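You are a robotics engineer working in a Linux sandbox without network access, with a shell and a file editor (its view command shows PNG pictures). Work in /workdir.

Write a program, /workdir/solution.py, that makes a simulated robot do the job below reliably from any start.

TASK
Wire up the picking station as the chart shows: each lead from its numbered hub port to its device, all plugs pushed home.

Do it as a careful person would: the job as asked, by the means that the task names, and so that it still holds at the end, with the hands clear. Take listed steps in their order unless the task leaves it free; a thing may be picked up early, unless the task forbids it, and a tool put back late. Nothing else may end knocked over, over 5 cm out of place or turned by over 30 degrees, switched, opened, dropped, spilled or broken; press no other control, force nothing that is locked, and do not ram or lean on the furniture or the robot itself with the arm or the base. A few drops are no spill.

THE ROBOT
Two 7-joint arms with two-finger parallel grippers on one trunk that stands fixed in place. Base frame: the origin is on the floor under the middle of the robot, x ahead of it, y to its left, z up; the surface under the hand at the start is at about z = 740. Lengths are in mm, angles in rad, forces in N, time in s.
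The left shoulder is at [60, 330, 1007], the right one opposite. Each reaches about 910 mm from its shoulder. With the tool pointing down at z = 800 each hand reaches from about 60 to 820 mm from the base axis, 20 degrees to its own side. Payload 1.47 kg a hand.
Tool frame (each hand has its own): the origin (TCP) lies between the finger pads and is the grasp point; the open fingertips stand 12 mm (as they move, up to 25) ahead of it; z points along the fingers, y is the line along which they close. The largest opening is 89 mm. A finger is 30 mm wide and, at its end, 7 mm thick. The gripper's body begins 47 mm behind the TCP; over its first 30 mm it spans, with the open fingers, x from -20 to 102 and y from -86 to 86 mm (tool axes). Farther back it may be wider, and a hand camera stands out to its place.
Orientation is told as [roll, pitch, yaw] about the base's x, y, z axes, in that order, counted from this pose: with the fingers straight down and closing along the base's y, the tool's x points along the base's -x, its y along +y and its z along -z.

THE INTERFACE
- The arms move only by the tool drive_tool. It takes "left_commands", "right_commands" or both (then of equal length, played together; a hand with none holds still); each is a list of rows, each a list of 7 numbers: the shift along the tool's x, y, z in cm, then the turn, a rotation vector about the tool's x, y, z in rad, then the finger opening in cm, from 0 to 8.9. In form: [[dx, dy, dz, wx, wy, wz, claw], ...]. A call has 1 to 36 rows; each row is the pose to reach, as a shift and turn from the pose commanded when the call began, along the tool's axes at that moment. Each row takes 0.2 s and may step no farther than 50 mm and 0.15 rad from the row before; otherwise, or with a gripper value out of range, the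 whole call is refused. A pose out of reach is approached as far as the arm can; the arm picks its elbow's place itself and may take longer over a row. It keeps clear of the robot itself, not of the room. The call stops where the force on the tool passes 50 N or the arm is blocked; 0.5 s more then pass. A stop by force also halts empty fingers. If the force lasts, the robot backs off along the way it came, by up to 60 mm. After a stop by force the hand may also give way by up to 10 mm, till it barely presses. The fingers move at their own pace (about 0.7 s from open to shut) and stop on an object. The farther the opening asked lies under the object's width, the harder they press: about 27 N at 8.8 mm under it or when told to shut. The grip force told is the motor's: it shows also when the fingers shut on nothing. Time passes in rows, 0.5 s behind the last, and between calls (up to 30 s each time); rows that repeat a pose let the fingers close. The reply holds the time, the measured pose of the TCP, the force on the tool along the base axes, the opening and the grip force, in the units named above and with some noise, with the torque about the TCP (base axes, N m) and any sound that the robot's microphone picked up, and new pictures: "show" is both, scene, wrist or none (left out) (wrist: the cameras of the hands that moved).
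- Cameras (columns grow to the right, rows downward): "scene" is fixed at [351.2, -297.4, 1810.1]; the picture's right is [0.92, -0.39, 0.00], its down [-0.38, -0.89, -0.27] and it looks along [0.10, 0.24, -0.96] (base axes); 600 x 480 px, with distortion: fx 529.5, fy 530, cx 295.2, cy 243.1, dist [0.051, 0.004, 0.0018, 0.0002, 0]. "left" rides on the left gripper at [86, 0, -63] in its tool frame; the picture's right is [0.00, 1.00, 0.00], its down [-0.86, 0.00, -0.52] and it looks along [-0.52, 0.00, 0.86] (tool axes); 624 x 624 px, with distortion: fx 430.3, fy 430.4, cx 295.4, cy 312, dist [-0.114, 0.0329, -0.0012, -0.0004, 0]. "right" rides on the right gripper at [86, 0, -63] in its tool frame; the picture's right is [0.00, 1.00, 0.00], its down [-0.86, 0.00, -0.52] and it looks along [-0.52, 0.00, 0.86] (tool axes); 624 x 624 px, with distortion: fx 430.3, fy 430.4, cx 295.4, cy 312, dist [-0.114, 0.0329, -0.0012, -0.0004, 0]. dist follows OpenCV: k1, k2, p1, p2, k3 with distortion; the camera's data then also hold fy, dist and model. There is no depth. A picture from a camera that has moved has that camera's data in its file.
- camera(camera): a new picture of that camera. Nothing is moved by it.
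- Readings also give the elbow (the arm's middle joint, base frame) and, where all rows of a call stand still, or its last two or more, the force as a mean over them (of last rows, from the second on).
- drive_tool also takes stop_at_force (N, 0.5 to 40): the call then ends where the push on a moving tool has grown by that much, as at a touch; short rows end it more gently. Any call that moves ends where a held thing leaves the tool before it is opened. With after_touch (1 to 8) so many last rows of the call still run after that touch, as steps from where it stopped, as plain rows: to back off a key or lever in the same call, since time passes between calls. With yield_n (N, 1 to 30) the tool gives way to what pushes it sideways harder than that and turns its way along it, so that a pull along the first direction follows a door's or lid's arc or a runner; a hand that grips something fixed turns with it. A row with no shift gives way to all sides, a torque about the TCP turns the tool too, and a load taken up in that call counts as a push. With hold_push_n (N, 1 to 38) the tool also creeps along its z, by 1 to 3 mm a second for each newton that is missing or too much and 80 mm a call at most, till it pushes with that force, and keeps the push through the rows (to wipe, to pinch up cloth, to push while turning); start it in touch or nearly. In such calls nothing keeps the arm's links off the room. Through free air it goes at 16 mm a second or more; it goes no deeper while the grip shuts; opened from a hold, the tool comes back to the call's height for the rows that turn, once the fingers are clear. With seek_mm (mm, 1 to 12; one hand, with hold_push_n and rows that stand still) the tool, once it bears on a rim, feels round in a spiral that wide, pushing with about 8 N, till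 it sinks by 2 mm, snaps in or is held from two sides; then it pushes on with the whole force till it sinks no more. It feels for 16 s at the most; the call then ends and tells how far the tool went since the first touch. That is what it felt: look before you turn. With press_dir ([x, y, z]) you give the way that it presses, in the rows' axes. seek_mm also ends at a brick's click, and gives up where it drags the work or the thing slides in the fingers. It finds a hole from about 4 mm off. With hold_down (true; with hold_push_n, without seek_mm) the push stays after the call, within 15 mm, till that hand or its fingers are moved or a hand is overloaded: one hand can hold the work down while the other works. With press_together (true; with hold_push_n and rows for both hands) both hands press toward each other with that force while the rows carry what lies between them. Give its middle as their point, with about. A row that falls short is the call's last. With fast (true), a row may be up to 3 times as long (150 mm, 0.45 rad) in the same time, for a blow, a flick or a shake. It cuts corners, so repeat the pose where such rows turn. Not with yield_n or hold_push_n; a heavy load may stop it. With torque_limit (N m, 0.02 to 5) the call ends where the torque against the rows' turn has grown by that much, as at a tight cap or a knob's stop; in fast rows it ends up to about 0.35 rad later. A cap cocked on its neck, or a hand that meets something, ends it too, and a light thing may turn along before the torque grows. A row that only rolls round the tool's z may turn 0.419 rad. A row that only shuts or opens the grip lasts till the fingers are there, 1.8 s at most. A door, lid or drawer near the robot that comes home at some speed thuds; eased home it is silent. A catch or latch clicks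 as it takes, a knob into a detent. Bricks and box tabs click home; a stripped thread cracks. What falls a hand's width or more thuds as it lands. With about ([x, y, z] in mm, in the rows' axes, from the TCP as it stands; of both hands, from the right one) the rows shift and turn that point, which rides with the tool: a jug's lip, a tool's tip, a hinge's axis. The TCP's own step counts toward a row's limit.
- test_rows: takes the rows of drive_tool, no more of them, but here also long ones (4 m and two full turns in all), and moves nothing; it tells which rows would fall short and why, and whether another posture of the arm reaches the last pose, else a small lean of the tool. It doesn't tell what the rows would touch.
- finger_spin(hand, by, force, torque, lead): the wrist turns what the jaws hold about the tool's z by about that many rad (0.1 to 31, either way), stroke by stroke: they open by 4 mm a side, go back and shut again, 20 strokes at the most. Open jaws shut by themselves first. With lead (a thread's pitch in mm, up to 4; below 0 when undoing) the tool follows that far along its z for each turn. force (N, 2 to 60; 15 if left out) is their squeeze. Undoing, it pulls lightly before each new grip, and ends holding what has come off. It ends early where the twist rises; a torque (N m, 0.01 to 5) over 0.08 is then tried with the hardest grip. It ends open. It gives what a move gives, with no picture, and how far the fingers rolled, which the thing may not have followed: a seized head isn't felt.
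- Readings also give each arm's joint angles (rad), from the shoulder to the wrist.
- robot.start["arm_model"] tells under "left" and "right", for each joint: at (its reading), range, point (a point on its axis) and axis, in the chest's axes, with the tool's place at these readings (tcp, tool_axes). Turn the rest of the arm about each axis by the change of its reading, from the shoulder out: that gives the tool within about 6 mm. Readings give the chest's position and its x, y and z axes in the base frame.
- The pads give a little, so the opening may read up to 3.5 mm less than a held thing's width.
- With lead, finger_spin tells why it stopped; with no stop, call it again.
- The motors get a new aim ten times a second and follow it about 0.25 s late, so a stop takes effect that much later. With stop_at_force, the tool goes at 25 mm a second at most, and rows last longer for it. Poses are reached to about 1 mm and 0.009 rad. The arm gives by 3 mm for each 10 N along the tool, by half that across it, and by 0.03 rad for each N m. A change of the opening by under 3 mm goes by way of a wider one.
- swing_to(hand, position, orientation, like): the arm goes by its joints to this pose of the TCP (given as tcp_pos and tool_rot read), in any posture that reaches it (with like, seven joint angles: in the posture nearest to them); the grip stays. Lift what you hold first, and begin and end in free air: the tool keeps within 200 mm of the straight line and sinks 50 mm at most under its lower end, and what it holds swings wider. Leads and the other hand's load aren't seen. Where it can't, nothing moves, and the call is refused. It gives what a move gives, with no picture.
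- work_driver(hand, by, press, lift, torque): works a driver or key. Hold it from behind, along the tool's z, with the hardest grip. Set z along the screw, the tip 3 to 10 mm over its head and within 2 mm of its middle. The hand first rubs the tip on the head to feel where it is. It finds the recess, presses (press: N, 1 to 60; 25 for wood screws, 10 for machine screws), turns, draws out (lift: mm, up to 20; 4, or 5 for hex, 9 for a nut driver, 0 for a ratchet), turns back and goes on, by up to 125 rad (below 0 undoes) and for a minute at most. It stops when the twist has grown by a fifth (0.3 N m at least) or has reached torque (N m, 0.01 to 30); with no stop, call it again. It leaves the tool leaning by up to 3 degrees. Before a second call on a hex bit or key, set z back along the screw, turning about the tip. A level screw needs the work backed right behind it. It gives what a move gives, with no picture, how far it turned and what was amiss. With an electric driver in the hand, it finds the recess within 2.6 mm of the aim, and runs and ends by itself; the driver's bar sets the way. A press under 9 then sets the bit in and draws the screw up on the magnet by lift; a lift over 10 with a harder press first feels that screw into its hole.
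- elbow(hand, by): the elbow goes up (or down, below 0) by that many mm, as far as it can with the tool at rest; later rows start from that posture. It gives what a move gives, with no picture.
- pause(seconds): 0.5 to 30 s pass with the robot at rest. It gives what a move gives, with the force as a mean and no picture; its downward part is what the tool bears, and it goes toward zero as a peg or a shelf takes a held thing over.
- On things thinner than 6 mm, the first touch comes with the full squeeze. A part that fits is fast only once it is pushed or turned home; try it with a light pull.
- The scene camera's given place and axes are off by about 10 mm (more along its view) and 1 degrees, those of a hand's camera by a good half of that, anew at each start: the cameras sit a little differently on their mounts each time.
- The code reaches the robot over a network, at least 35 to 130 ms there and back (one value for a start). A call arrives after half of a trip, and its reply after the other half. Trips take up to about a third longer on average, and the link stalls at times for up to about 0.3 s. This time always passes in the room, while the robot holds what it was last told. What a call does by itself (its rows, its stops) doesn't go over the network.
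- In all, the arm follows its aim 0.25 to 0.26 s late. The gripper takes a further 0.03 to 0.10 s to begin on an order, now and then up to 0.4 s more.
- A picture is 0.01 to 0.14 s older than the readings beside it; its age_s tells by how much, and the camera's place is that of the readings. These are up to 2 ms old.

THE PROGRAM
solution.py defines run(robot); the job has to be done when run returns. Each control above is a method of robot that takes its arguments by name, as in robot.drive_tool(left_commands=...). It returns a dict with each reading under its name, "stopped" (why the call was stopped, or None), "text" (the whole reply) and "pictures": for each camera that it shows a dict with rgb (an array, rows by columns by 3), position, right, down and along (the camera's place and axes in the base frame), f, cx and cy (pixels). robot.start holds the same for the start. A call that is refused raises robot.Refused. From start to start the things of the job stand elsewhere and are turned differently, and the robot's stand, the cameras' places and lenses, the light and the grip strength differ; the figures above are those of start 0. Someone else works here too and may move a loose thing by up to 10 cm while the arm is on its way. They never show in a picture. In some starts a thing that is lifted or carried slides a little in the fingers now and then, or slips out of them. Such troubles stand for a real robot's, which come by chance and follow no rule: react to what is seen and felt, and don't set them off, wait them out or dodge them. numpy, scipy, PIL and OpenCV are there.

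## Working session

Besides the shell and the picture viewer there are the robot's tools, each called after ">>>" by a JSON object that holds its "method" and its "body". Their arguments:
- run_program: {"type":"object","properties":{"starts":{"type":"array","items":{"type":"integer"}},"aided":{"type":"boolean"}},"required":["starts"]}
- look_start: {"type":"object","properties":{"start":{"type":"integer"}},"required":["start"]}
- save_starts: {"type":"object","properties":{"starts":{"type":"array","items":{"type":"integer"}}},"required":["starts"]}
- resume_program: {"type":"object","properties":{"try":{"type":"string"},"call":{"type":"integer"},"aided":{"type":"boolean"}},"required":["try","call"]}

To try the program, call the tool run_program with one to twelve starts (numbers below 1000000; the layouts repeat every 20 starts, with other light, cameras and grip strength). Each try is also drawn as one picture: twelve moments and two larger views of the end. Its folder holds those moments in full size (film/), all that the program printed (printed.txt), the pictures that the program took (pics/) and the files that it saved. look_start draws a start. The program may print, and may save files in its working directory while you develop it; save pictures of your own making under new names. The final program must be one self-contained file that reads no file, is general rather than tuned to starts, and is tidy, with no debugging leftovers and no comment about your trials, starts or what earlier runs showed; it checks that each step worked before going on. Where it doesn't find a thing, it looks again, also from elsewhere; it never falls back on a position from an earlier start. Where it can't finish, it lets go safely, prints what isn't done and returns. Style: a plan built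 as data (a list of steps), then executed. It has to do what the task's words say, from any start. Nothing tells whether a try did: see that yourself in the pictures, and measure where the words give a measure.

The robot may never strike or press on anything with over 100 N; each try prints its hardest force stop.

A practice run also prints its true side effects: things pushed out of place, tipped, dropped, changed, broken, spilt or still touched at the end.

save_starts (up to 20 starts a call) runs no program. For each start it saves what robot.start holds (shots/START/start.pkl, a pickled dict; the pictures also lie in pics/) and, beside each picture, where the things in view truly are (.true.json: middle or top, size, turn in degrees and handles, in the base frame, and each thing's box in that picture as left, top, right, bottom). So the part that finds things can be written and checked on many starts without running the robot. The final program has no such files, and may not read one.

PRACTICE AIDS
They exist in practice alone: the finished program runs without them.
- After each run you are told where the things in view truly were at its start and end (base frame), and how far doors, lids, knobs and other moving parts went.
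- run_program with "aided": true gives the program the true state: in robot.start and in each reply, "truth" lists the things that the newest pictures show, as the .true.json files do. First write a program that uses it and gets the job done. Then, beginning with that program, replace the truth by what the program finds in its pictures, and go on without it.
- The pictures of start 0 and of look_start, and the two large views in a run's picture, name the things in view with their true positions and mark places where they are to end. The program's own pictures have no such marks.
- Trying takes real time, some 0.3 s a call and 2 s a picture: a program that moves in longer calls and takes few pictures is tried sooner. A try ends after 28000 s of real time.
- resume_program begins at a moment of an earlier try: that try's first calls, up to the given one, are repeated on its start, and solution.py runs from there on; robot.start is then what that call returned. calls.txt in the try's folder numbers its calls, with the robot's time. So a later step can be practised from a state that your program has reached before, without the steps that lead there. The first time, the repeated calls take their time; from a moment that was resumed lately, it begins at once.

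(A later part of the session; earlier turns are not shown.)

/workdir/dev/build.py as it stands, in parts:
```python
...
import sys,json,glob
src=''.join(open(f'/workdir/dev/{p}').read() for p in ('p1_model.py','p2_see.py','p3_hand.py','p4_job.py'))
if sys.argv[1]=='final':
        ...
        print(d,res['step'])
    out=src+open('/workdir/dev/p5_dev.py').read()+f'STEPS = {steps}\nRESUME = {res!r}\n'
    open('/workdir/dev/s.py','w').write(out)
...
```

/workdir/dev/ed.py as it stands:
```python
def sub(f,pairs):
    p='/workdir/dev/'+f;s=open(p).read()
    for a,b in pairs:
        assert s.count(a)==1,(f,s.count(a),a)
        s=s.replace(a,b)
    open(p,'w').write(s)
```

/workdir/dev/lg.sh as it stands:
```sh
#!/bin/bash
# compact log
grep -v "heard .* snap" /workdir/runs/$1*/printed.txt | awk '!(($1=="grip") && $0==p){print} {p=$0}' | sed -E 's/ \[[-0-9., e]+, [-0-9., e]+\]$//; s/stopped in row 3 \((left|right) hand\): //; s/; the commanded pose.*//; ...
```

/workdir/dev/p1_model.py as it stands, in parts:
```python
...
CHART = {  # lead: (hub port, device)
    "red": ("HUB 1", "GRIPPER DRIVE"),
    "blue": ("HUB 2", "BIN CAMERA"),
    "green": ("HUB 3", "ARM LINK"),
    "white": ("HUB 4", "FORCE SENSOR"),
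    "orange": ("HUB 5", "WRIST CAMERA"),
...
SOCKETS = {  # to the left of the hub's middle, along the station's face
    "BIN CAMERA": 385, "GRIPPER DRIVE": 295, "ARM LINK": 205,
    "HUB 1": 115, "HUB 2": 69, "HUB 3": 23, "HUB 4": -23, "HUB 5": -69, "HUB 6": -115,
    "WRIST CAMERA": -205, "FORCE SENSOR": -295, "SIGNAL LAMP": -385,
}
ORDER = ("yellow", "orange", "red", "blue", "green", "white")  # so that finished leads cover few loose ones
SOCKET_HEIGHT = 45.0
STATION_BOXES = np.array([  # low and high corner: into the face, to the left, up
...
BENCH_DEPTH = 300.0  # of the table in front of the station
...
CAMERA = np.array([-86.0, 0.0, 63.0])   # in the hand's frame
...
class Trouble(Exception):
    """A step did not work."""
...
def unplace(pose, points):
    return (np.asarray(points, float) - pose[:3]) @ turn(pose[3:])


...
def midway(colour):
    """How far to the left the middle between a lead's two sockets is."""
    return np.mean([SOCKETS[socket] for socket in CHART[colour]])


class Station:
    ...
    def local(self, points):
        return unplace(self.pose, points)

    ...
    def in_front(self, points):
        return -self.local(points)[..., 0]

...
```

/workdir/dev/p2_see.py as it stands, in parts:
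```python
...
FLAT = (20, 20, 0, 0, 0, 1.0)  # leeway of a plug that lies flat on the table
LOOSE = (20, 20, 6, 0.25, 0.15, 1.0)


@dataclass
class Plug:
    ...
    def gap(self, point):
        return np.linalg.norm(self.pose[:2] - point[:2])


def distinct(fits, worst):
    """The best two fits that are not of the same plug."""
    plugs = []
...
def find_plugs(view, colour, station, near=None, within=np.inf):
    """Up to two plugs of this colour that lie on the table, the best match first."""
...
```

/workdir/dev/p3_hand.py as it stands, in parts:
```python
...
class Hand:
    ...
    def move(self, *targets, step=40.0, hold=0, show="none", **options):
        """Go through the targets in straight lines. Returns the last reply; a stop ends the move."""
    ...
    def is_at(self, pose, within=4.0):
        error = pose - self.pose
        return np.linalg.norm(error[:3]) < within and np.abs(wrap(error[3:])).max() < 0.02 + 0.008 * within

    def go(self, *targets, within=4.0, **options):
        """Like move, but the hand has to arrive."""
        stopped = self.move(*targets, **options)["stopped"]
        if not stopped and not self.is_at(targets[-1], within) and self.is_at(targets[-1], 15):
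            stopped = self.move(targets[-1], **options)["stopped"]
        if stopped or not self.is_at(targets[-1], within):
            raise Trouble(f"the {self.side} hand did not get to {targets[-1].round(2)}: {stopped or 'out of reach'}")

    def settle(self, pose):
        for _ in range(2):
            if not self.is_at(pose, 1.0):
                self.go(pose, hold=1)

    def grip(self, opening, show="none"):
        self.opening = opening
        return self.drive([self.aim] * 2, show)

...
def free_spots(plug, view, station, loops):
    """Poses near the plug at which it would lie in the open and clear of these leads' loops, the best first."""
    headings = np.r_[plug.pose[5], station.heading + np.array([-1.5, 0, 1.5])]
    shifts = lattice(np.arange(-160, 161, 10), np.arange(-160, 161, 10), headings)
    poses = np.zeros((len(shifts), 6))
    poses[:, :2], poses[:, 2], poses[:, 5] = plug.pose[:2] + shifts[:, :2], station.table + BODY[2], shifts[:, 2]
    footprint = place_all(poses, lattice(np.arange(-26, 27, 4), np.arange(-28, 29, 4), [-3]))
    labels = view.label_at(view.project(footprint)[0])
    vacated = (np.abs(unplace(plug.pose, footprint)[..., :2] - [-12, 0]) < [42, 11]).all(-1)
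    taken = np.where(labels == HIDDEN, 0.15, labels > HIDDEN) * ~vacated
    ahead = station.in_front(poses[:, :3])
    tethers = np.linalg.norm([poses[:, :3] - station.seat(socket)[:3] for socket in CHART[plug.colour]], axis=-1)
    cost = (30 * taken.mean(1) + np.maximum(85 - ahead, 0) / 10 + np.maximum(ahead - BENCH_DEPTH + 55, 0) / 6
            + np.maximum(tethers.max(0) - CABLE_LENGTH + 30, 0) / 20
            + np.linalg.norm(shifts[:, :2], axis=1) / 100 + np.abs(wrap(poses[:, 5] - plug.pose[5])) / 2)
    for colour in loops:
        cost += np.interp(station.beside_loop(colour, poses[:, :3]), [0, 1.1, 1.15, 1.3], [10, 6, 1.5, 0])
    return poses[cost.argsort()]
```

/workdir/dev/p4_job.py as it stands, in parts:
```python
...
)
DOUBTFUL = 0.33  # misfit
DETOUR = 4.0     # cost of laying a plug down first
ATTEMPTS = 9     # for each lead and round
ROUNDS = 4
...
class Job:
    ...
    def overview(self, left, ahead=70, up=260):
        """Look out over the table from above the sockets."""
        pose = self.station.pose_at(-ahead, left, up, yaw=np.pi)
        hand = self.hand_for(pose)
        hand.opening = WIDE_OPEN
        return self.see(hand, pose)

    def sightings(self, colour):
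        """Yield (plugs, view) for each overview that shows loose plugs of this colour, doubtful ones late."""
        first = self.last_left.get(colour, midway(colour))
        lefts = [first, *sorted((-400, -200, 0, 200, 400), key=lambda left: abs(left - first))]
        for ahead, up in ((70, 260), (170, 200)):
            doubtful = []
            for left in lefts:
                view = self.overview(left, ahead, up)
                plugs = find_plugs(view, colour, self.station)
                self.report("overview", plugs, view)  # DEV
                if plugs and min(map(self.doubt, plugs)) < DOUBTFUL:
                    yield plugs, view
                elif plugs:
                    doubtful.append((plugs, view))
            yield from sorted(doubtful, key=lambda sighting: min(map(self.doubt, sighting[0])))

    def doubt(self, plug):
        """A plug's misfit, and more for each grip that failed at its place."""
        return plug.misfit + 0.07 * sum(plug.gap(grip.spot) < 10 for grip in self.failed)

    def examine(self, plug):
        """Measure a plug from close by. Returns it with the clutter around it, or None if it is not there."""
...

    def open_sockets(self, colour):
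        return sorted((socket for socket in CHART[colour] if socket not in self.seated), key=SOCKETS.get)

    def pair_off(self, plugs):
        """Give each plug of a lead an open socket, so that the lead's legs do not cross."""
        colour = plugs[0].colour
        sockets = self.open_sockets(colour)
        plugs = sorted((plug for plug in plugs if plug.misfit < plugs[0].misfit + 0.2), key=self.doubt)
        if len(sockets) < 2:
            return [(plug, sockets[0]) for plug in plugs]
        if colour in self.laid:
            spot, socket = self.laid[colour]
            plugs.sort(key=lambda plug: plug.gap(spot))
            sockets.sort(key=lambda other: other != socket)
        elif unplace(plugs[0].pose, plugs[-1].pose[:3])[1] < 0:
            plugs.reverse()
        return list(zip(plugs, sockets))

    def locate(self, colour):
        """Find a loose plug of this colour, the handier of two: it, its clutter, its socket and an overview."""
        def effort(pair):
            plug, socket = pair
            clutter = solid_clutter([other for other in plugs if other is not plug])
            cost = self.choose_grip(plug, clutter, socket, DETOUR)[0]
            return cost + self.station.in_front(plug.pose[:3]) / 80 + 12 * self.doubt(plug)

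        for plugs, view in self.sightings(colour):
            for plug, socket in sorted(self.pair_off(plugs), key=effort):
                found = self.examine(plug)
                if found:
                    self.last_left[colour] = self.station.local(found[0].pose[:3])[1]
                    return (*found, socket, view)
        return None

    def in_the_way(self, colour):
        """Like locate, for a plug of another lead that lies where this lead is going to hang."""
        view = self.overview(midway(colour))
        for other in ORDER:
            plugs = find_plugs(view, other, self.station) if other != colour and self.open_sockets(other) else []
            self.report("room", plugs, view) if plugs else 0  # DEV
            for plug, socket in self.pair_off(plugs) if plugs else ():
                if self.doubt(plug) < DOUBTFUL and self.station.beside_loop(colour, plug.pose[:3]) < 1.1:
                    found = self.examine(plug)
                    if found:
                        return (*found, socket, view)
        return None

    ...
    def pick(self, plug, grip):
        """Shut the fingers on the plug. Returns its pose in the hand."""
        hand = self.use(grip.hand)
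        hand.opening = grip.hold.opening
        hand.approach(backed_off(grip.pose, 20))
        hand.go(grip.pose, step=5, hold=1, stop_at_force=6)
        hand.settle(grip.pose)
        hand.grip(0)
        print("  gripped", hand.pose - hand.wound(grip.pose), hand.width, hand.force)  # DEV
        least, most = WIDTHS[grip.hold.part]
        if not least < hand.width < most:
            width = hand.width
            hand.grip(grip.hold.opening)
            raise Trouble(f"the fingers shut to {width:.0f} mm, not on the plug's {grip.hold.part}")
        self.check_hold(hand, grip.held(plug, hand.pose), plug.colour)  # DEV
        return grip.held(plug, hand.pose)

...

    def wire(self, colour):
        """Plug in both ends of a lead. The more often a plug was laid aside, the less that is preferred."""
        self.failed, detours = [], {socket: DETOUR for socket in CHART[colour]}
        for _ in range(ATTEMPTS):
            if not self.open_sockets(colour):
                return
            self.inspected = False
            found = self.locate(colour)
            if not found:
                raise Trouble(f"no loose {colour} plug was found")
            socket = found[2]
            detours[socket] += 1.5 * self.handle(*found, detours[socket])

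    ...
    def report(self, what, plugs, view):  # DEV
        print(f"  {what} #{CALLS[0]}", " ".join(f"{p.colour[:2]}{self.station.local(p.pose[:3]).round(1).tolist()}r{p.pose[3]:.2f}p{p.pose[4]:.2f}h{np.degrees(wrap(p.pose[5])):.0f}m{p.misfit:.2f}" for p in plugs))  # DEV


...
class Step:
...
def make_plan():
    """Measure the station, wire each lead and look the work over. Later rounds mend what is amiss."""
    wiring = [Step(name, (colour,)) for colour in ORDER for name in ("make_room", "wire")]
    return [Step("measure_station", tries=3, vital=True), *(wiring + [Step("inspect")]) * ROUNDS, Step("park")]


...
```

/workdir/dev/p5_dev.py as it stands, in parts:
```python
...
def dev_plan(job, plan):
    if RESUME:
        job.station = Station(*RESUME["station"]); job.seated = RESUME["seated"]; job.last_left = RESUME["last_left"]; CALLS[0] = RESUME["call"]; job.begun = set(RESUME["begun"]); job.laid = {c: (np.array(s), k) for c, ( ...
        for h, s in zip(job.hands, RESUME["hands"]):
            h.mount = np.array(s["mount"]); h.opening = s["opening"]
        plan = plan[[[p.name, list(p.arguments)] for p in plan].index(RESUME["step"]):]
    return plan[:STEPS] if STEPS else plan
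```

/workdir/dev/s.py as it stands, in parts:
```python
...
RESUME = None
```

View /workdir/v/a.png

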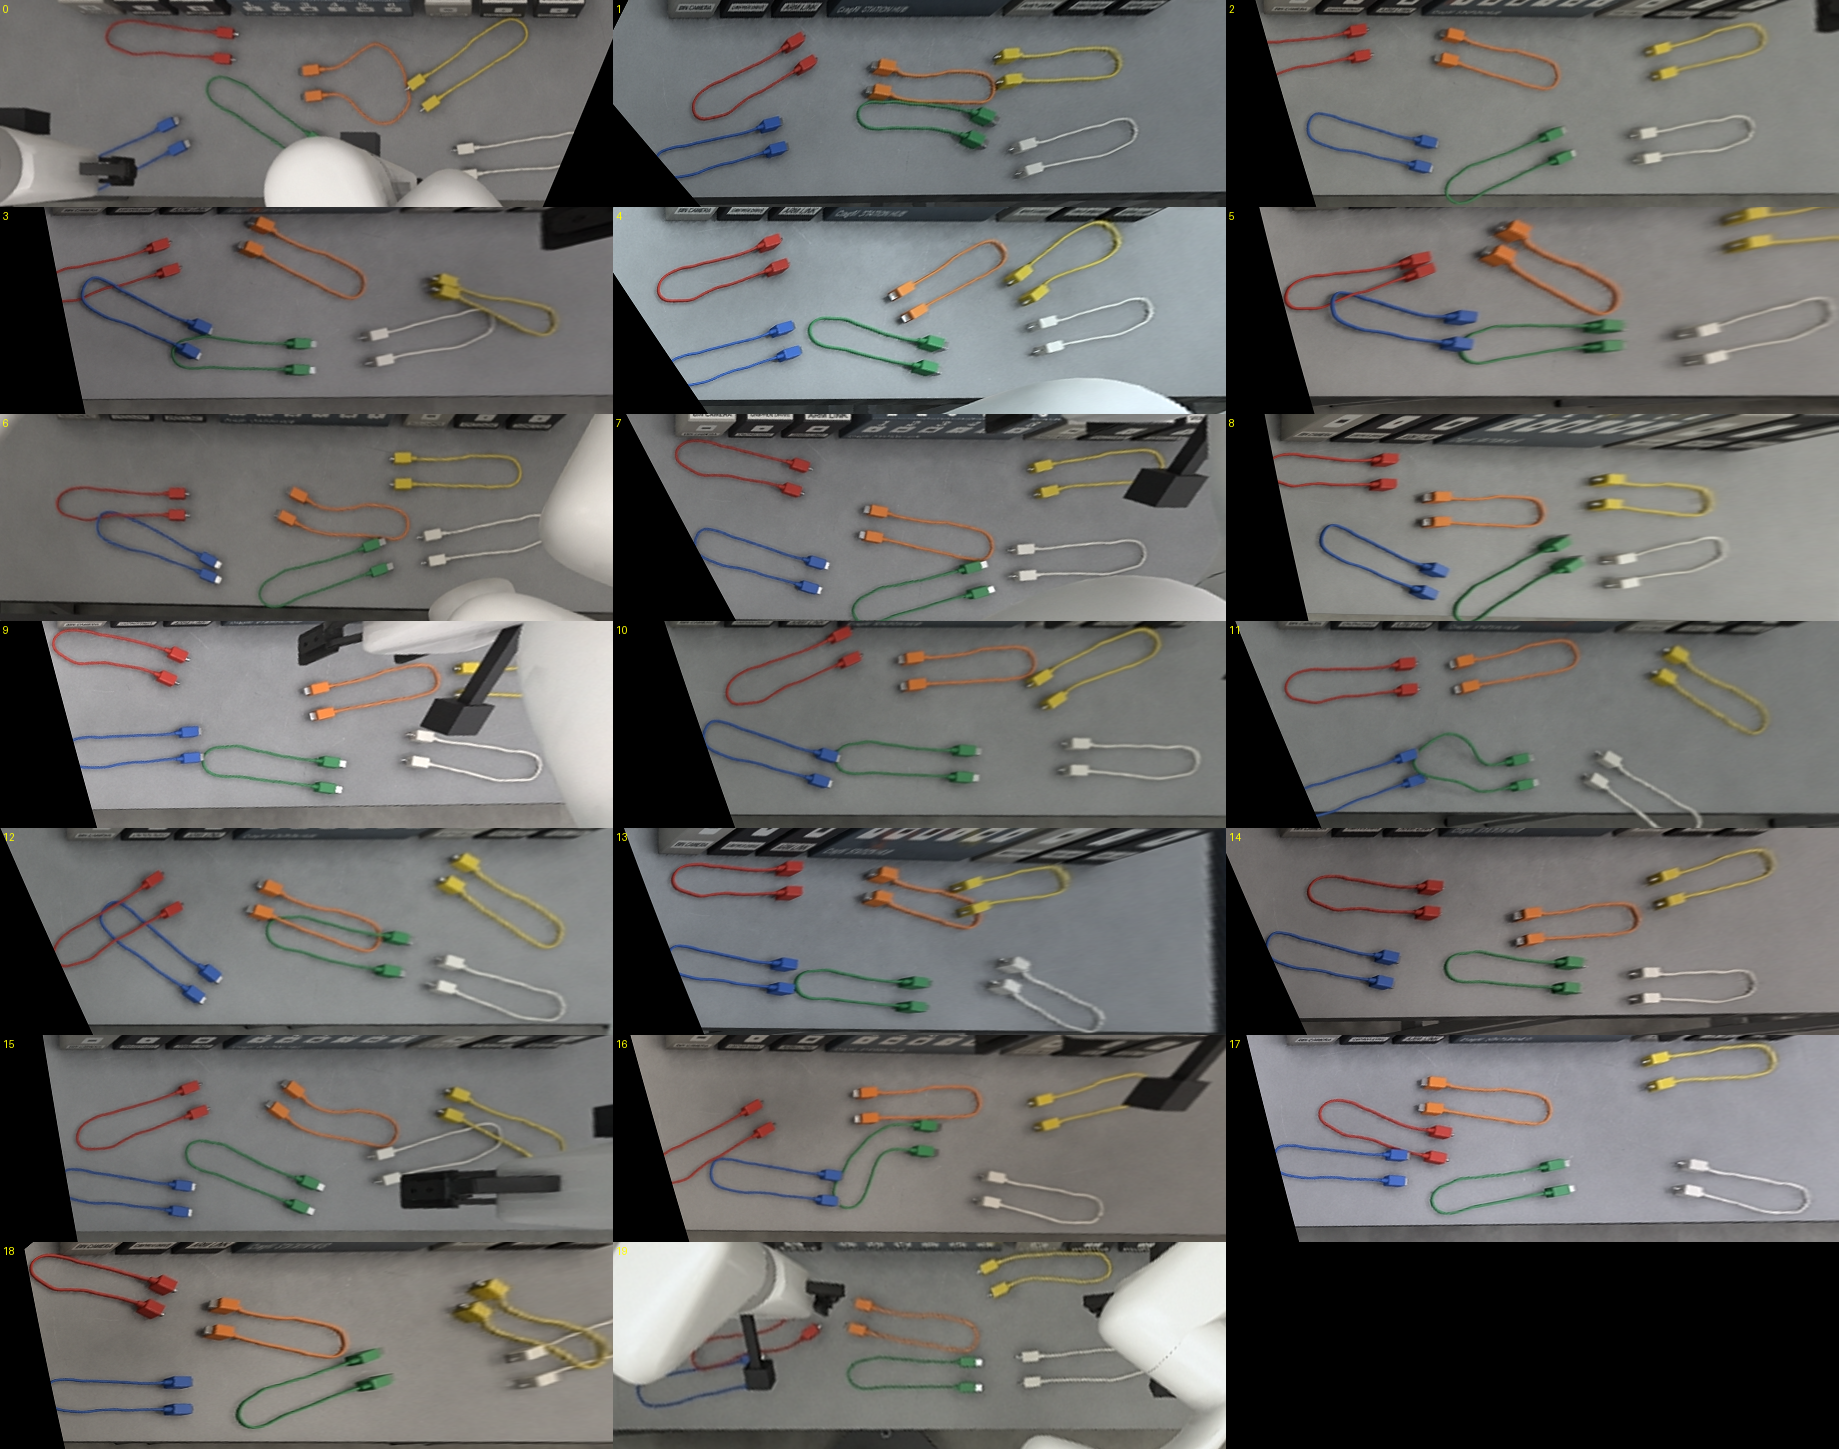

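```bash
cd /workdir/dev; python3 tr.py 014_start45 68 82 | cut -c1-230; echo; python3 tr.py 014_start58 154 168 | cut -c1-230; ./lg.sh 014_start45 | sed -n '/wire (.orange/,+5p';  ./lg.sh 014_start58 | sed -n '/wire (.red/,+9p'; python3 tr.py pics 014_start45 470 69 70 71 232 236 240 257 260
```

```text
68 r 2 160.1 [475.6, -186.5, 1000.6] [0.003, 0.002, 3.136] F [-0.3, 1.4, -0.3] T [-0.01, 0.02, 0.0] w 87.8 el [75.8, -320.9, 1304.3] {'show': 'wrist'} 
69 r 9 163.9 [380.9, -507.4, 1079.4] [-0.001, 0.004, 3.14] F [-0.5, 0.7, 0.4] T [-0.02, -0.01, 0.03] w 87.8 el [-10.9, -338.2, 1293.4] {} 
70 l 15 167.6 [536.2, 18.4, 871.7] [0.002, -0.002, -2.021] F [0.3, 0.4, -0.5] T [-0.01, 0.0, -0.01] w 26.6 el [239.4, 293.9, 1241.1] {'show': 'wrist'} 
71 l 3 168.9 [471.9, -14.4, 855.1] [-0.003, 0.004, -2.028] F [-0.7, -0.2, 0.0] T [0.0, 0.01, 0.01] w 26.6 el [218.8, 282.0, 1253.8] {'show': 'wrist'} 
72 l 4 170.4 [452.1, 67.1, 856.2] [0.0, 0.004, -2.02] F [0.1, 0.4, 0.6] T [0.02, 0.02, -0.03] w 26.6 el [160.7, 306.1, 1289.1] {'show': 'wrist'} 
73 l 13 174.5 [378.8, 513.4, 1075.7] [0.005, 0.002, 3.138] F [-0.3, -0.4, 0.9] T [0.02, 0.03, -0.01] w 26.6 el [4.0, 310.4, 1298.2] {} 
74 r 15 178.1 [480.7, 29.8, 874.3] [0.196, 0.166, -2.08] F [-0.8, 1.2, 1.0] T [-0.01, 0.01, -0.01] w 27.1 el [168.9, -263.0, 1276.8] {} 
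75 r 4 179.7 [483.6, 27.1, 790.6] [0.199, 0.171, -2.083] F [-0.3, -0.5, 0.8] T [0.01, -0.01, 0.01] w 27.1 el [204.7, -239.5, 1253.9] {} 
76 r 2 181.4 [484.5, 30.7, 790.9] [0.199, 0.171, -2.083] F [-0.3, -0.7, 0.7] T [0.02, 0.01, -0.01] w 27.1 el [205.6, -237.8, 1249.1] {} 
77 r 5 183.2 [490.0, 32.2, 770.5] [0.199, 0.171, -2.083] F [0.2, -0.2, 0.9] T [0.01, -0.02, 0.0] w 27.1 el [218.7, -230.3, 1236.4] {'stop_at_force': 6} stopped in row 5 (right hand): the force on the tool changed
78 r 3 187.2 [489.0, 31.0, 853.7] [0.199, 0.171, -2.083] F [0.0, 0.0, -0.5] T [0.0, -0.02, 0.06] w 27.1 el [182.2, -255.9, 1269.7] {'stop_at_force': 4} 
79 r 15 191.6 [381.2, -506.2, 1083.5] [0.002, 0.002, -3.141] F [-0.2, 0.4, -0.8] T [0.01, 0.01, 0.0] w 27.1 el [-10.0, -335.0, 1298.5] {} 
80 l 14 195.0 [475.8, 36.3, 998.5] [0.0, -0.002, 3.14] F [-0.5, -0.6, -0.1] T [0.02, 0.02, 0.02] w 87.7 el [141.2, 295.0, 1290.7] {'show': 'wrist'} 
81 l 10 198.2 [514.7, 47.0, 862.3] [-0.005, 0.002, -2.045] F [-0.5, -0.6, -0.3] T [0.02, 0.04, 0.02] w 27.1 el [205.8, 284.6, 1262.2] {'show': 'wrist'} 
82 l 4 199.7 [436.4, 6.9, 855.0] [0.009, 0.003, -2.047] F [0.6, -0.1, -0.5] T [-0.03, 0.02, -0.01] w 27.1 el [173.4, 278.9, 1278.0] {'show': 'wrist'} 

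154 l 2 350.2 [525.3, 106.9, 1000.4] [-0.002, -0.003, -3.14] F [0.1, -0.9, -0.1] T [0.02, -0.03, 0.05] w 87.9 el [143.8, 289.6, 1290.3] {'show': 'wrist'} 
155 l 17 354.8 [484.8, 181.6, 854.6] [0.002, 0.003, 1.087] F [0.0, 0.6, 0.4] T [0.01, 0.01, -0.03] w 27.0 el [134.9, 306.7, 1293.0] {'show': 'wrist'} 
156 l 4 356.3 [564.8, 212.0, 852.4] [0.004, 0.003, 1.087] F [-0.3, 0.1, 0.9] T [-0.01, 0.02, 0.03] w 27.0 el [191.6, 299.8, 1269.2] {'show': 'wrist'} 
157 l 4 358.0 [583.3, 126.5, 865.3] [-0.007, -0.005, 1.094] F [-0.5, -0.4, 0.5] T [-0.04, -0.03, -0.04] w 27.0 el [215.6, 273.9, 1255.9] {'show': 'wrist'} 
158 l 2 360.6 [534.3, 172.2, 875.5] [-0.197, 0.002, 1.093] F [-0.5, 0.3, 0.6] T [-0.02, 0.03, -0.01] w 27.0 el [139.5, 304.5, 1292.2] {} 
159 l 4 362.8 [536.2, 173.8, 792.8] [-0.197, 0.002, 1.093] F [0.3, -0.2, 0.3] T [-0.01, 0.03, -0.01] w 27.0 el [190.9, 294.1, 1272.4] {} 
160 l 2 363.8 [535.7, 174.2, 787.9] [-0.197, 0.002, 1.093] F [0.6, 0.1, -0.1] T [0.03, 0.04, 0.0] w 27.0 el [191.2, 291.5, 1271.7] {} 
161 l 2 364.9 [536.0, 173.9, 787.6] [-0.204, 0.002, 1.086] F [-0.3, 0.3, -0.2] T [-0.01, 0.01, 0.0] w 27.0 el [191.2, 294.9, 1270.6] {} 
162 l 5 366.8 [540.3, 171.3, 768.1] [-0.204, 0.0, 1.086] F [-0.2, 0.7, 0.0] T [0.0, 0.03, 0.01] w 27.0 el [208.2, 286.6, 1265.0] {'stop_at_force': 6} stopped in row 5 (left hand): the force on the tool changed 
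163 l 3 370.9 [538.0, 171.2, 856.9] [-0.204, 0.0, 1.087] F [0.6, 0.3, 0.7] T [-0.01, 0.0, 0.01] w 27.0 el [150.6, 303.5, 1289.2] {'stop_at_force': 4} 
164 l 16 374.7 [381.1, 508.2, 1081.9] [0.0, 0.003, 3.14] F [-0.5, 0.7, 0.1] T [0.0, 0.01, -0.03] w 27.0 el [-3.0, 325.0, 1298.0] {} 
165 l 11 377.7 [528.3, 164.7, 994.6] [-0.004, -0.002, 3.14] F [0.3, -0.1, -0.1] T [0.01, 0.03, 0.01] w 87.5 el [133.2, 308.3, 1294.2] {'show': 'wrist'} 
166 l 18 382.4 [447.2, 203.0, 855.6] [0.0, 0.005, 1.05] F [0.6, -0.5, -1.3] T [0.01, 0.02, -0.03] w 26.2 el [98.5, 310.9, 1303.7] {'show': 'wrist'} 
167 l 4 383.9 [526.3, 232.9, 855.3] [0.0, 0.005, 1.052] F [0.0, 0.6, 0.7] T [0.05, 0.01, 0.0] w 26.2 el [163.0, 316.5, 1286.1] {'show': 'wrist'} 
168 l 4 385.4 [544.2, 148.9, 854.1] [0.002, -0.002, 1.049] F [-0.2, 0.9, 0.5] T [0.01, -0.01, -0.01] w 26.2 el [192.0, 299.7, 1271.5] {'show': 'wrist'} 
== wire ('orange',) call 67 t 158.7
 overview #68 or[-49.4, 83.2]h64m0.33 or[-88.1, 111.4]h-91m0.37
 close #72 or[-84.0, 108.3]h62m0.12 or[-45.6, 87.1]h61m0.13
 grip WRIST CAMERA right sides -6.5 27.0 [489.53 31.11 771.57 0.2 0.17 -2.08] 2.63 3.96 True
orange lead: the right hand did not get to [489.53 31.11 771.57 0.2 0.17 -2.08]: stopped in row 5 (right hand): the force on the tool changed by as much as was asked
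 overview #80 or[-45.5, 86.8]h61m0.12 or[-83.6, 108.4]h63m0.15
== wire ('red',) call 153 t 348.9
 overview #154 re[-55.3, 262.0]h-118m0.13 re[-94.0, 282.4]h-120m0.14
 close #157 re[-55.3, 263.4]h-117m0.11 re[-94.2, 283.8]h-118m0.12
 grip GRIPPER DRIVE left sides -6.5 27.0 [539.13 171.75 769.51 -0.2 0. 1.09] 1.99 3.53 True
red lead: the left hand did not get to [539.13 171.75 769.51 -0.2 0. 1.09]: stopped in row 5 (left hand): the force on the tool changed by as much as was asked
 overview #165 re[-55.8, 262.4]h-118m0.13 re[-94.5, 283.0]h-120m0.15
 close #168 re[-94.0, 283.9]h-118m0.11 re[-55.1, 263.3]h-118m0.12 bl[-168.2, 309.0]h-68m0.12
 grip HUB 1 left sides -6.5 27.0 [504.57 190.12 767.64 0. 0. 1.09] 1.3 3.11 True
 gripped [-0.47 0.18 0.36 0. 0. 0. ] 17.1 [0.1 0.04 0.15]
 in hand 176 [ -6.35 -21.39 0. 3.14] [-0.4 -0.62 -0.2 -0.03] perp -0.4 [0.25] [0.1]
```

View /workdir/v/a.png

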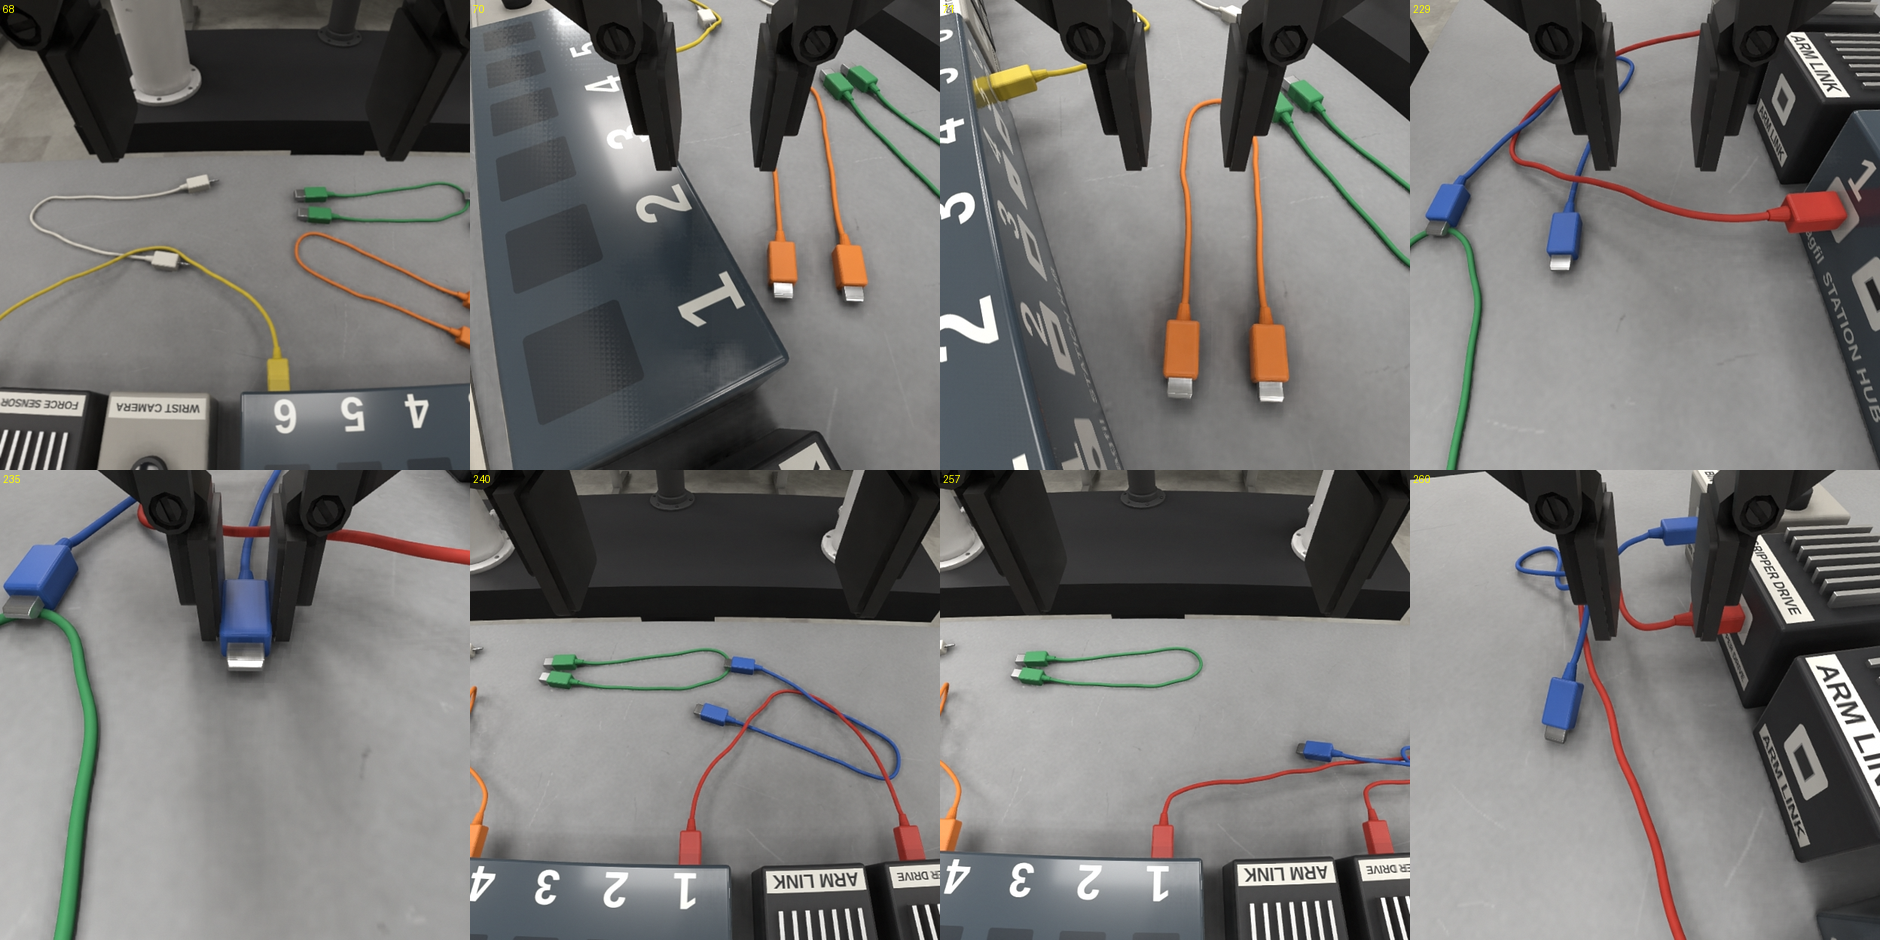

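```bash
cd /workdir/dev; mkdir -p old14; cp p*.py old14/; python3 - <<'E'
from ed import sub
sub('p1_model.py',[('''ORDER = ("yellow", "orange", "red", "blue", "green", "white")  # so that finished leads cover few loose ones
''','''STAGES = (  # lead and sockets, in an order in which the leads that are done cover few loose plugs
    ("yellow", CHART["yellow"]), ("white", ("FORCE SENSOR",)), ("orange", CHART["orange"]), ("white", CHART["white"]),
    ("blue", ("BIN CAMERA",)), ("red", CHART["red"]), ("blue", CHART["blue"]), ("green", CHART["green"]),
)
''')])
sub('p2_see.py',[('''LOOSE = (20, 20, 6, 0.25, 0.15, 1.0)
''','''LOOSE = (20, 20, 6, 0.25, 0.15, 1.0)
DOUBTFUL = 0.33  # misfit
'''),
('''        return np.linalg.norm(self.pose[:2] - point[:2])
''','''        return np.linalg.norm(self.pose[:2] - point[:2])

    def to_the_left(self, point):
        return unplace(self.pose * [1, 1, 1, 0, 0, 1], point[:3])[1]
''')])
sub('p3_hand.py',[('''    return poses[cost.argsort()]
''','''    for twin in find_plugs(view, plug.colour, station):
        if 13.5 < twin.gap(plug.pose) < 120 and twin.misfit < DOUBTFUL:  # the stiff cable takes it along
            x, y, _ = (twin.pose[:3] - poses[:, :3]).T
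            apart = np.sign(plug.to_the_left(twin.pose)) * (y * np.cos(poses[:, 5]) - x * np.sin(poses[:, 5]))
            leeway = max(BENCH_DEPTH - 50 - station.in_front(twin.pose[:3]), 0)
            outward = 0.6 * (ahead - station.in_front(plug.pose[:3]))
            cost += np.clip(38 - apart, 0, 60) / 12 + np.maximum(outward - leeway, 0) / 8
    return poses[cost.argsort()]
''')])
sub('p4_job.py',[('''DOUBTFUL = 0.33  # misfit
''',''),
('''                plugs = find_plugs(view, colour, self.station)
                self.report("overview", plugs, view)  # DEV
''','''                plugs = find_plugs(view, colour, self.station)
                seen_at = self.station.local(plugs[0].pose[:3])[1] if plugs else left
                if abs(seen_at - left) > 150:
                    view = self.overview(np.clip(seen_at, -400, 400), ahead, up)
                    plugs = find_plugs(view, colour, self.station)
                self.report("overview", plugs, view)  # DEV
'''),
('''    def open_sockets(self, colour):
        return sorted((socket for socket in CHART[colour] if socket not in self.seated), key=SOCKETS.get)
''','''    def open_sockets(self, colour):
        return sorted((socket for socket in CHART[colour] if socket not in self.seated), key=SOCKETS.get)

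    def drag(self, plug, socket):
        """From 1, where a loose lead would be dragged along behind this plug, to -1, where it would unfold."""
        loose = len(self.open_sockets(plug.colour)) == 2
        return loose * np.sin(plug.pose[5] - self.station.heading) * np.sign(SOCKETS[socket] - midway(plug.colour))
'''),
('''        if colour in self.laid:
            spot, socket = self.laid[colour]
            plugs.sort(key=lambda plug: plug.gap(spot))
            sockets.sort(key=lambda other: other != socket)
        elif unplace(plugs[0].pose, plugs[-1].pose[:3])[1] < 0:
            plugs.reverse()
''','''        spot, socket = self.laid.get(colour, (None, None))
        if socket and min(plug.gap(spot) for plug in plugs) < 35:
            plugs.sort(key=lambda plug: plug.gap(spot))
            sockets.sort(key=lambda other: other != socket)
        elif len(plugs) < 2:
            sockets.sort(key=lambda other: self.drag(plugs[0], other))
        elif plugs[0].to_the_left(plugs[1].pose) < plugs[1].to_the_left(plugs[0].pose):
            plugs.reverse()
'''),
('''    def locate(self, colour):
        """Find a loose plug of this colour, the handier of two: it, its clutter, its socket and an overview."""
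''','''    def locate(self, colour, sockets):
        """Find a loose plug for one of these sockets, the handier of two: it, its clutter, its socket and an overview."""
'''),
('''            return cost + self.station.in_front(plug.pose[:3]) / 80 + 12 * self.doubt(plug)
''','''            return cost + self.station.in_front(plug.pose[:3]) / 80 + 2.2 * self.drag(*pair) + 12 * self.doubt(plug)
'''),
('''                found = self.examine(plug)
                if found:
                    self.last_left''','''                found = socket in sockets and self.examine(plug)
                if found:
                    self.last_left'''),
('for other in ORDER:','for other in CHART:'),
('''        hand.go(grip.pose, step=5, hold=1, stop_at_force=6)
        hand.settle(grip.pose)
''','''        hand.move(grip.pose, step=5, hold=1, stop_at_force=6)
        if not hand.is_at(grip.pose, 2.5):
            raise Trouble("the fingers did not get down beside the plug")
        hand.settle(grip.pose)
'''),
('''    def wire(self, colour):
        """Plug in both ends of a lead. The more often a plug was laid aside, the less that is preferred."""
        self.failed, detours = [], {socket: DETOUR for socket in CHART[colour]}
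        for _ in range(ATTEMPTS):
            if not self.open_sockets(colour):
                return
            self.inspected = False
            found = self.locate(colour)
''','''    def wire(self, colour, sockets):
        """Plug a lead into these sockets. The more often a plug was laid aside, the less that is preferred."""
        self.failed, detours = [], dict.fromkeys(sockets, DETOUR)
        for _ in range(ATTEMPTS * len(sockets)):
            if all(socket in self.seated for socket in sockets):
                return
            self.inspected = False
            found = self.locate(colour, sockets)
'''),
('ATTEMPTS = 9     # for each lead and round','ATTEMPTS = 5     # for each socket and stage'),
('''    wiring = [Step(name, (colour,)) for colour in ORDER for name in ("make_room", "wire")]
''','''    wiring = []
    for colour, sockets in STAGES:
        if sockets == CHART[colour]:
            wiring.append(Step("make_room", (colour,)))
        wiring.append(Step("wire", (colour, sockets)))
'''),
])
sub('p5_dev.py',[('plan = plan[[[p.name, list(p.arguments)] for p in plan].index(RESUME["step"]):]','plan = plan[_json.loads(_json.dumps([[p.name, p.arguments] for p in plan])).index(RESUME["step"]):]')])
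E
python3 build.py dev; python3 -c "import s; print(len(s.make_plan()))"; cat w5.py
```

```text
62
from w1 import *
import time
ims=[]
for r in ('013_start23','013_start25','013_start30'):
    V,st=views(r,[28]);v=V[0];P=[]
    for c in ('blue','green','orange'):
        for p in find_plugs(v,c,st):
            b=st.beside_loop('red',p.pose[:3]);print(r,c,st.local(p.pose[:3]),round(p.misfit,2),round(b,2))
            if b<1.05:
                t=time.time();S=free_spots(p,v,st,{'red','orange','yellow'});print('   ->',[(st.local(s[:3])[:2].round().tolist(),round(s[5],2)) for s in S[:3]],time.time()-t)
                P+=[Plug(c,S[0],0)]
    ims.append(Image.fromarray(draw(v,P)))
mont.mont(ims,'../v/a.png',3)
```

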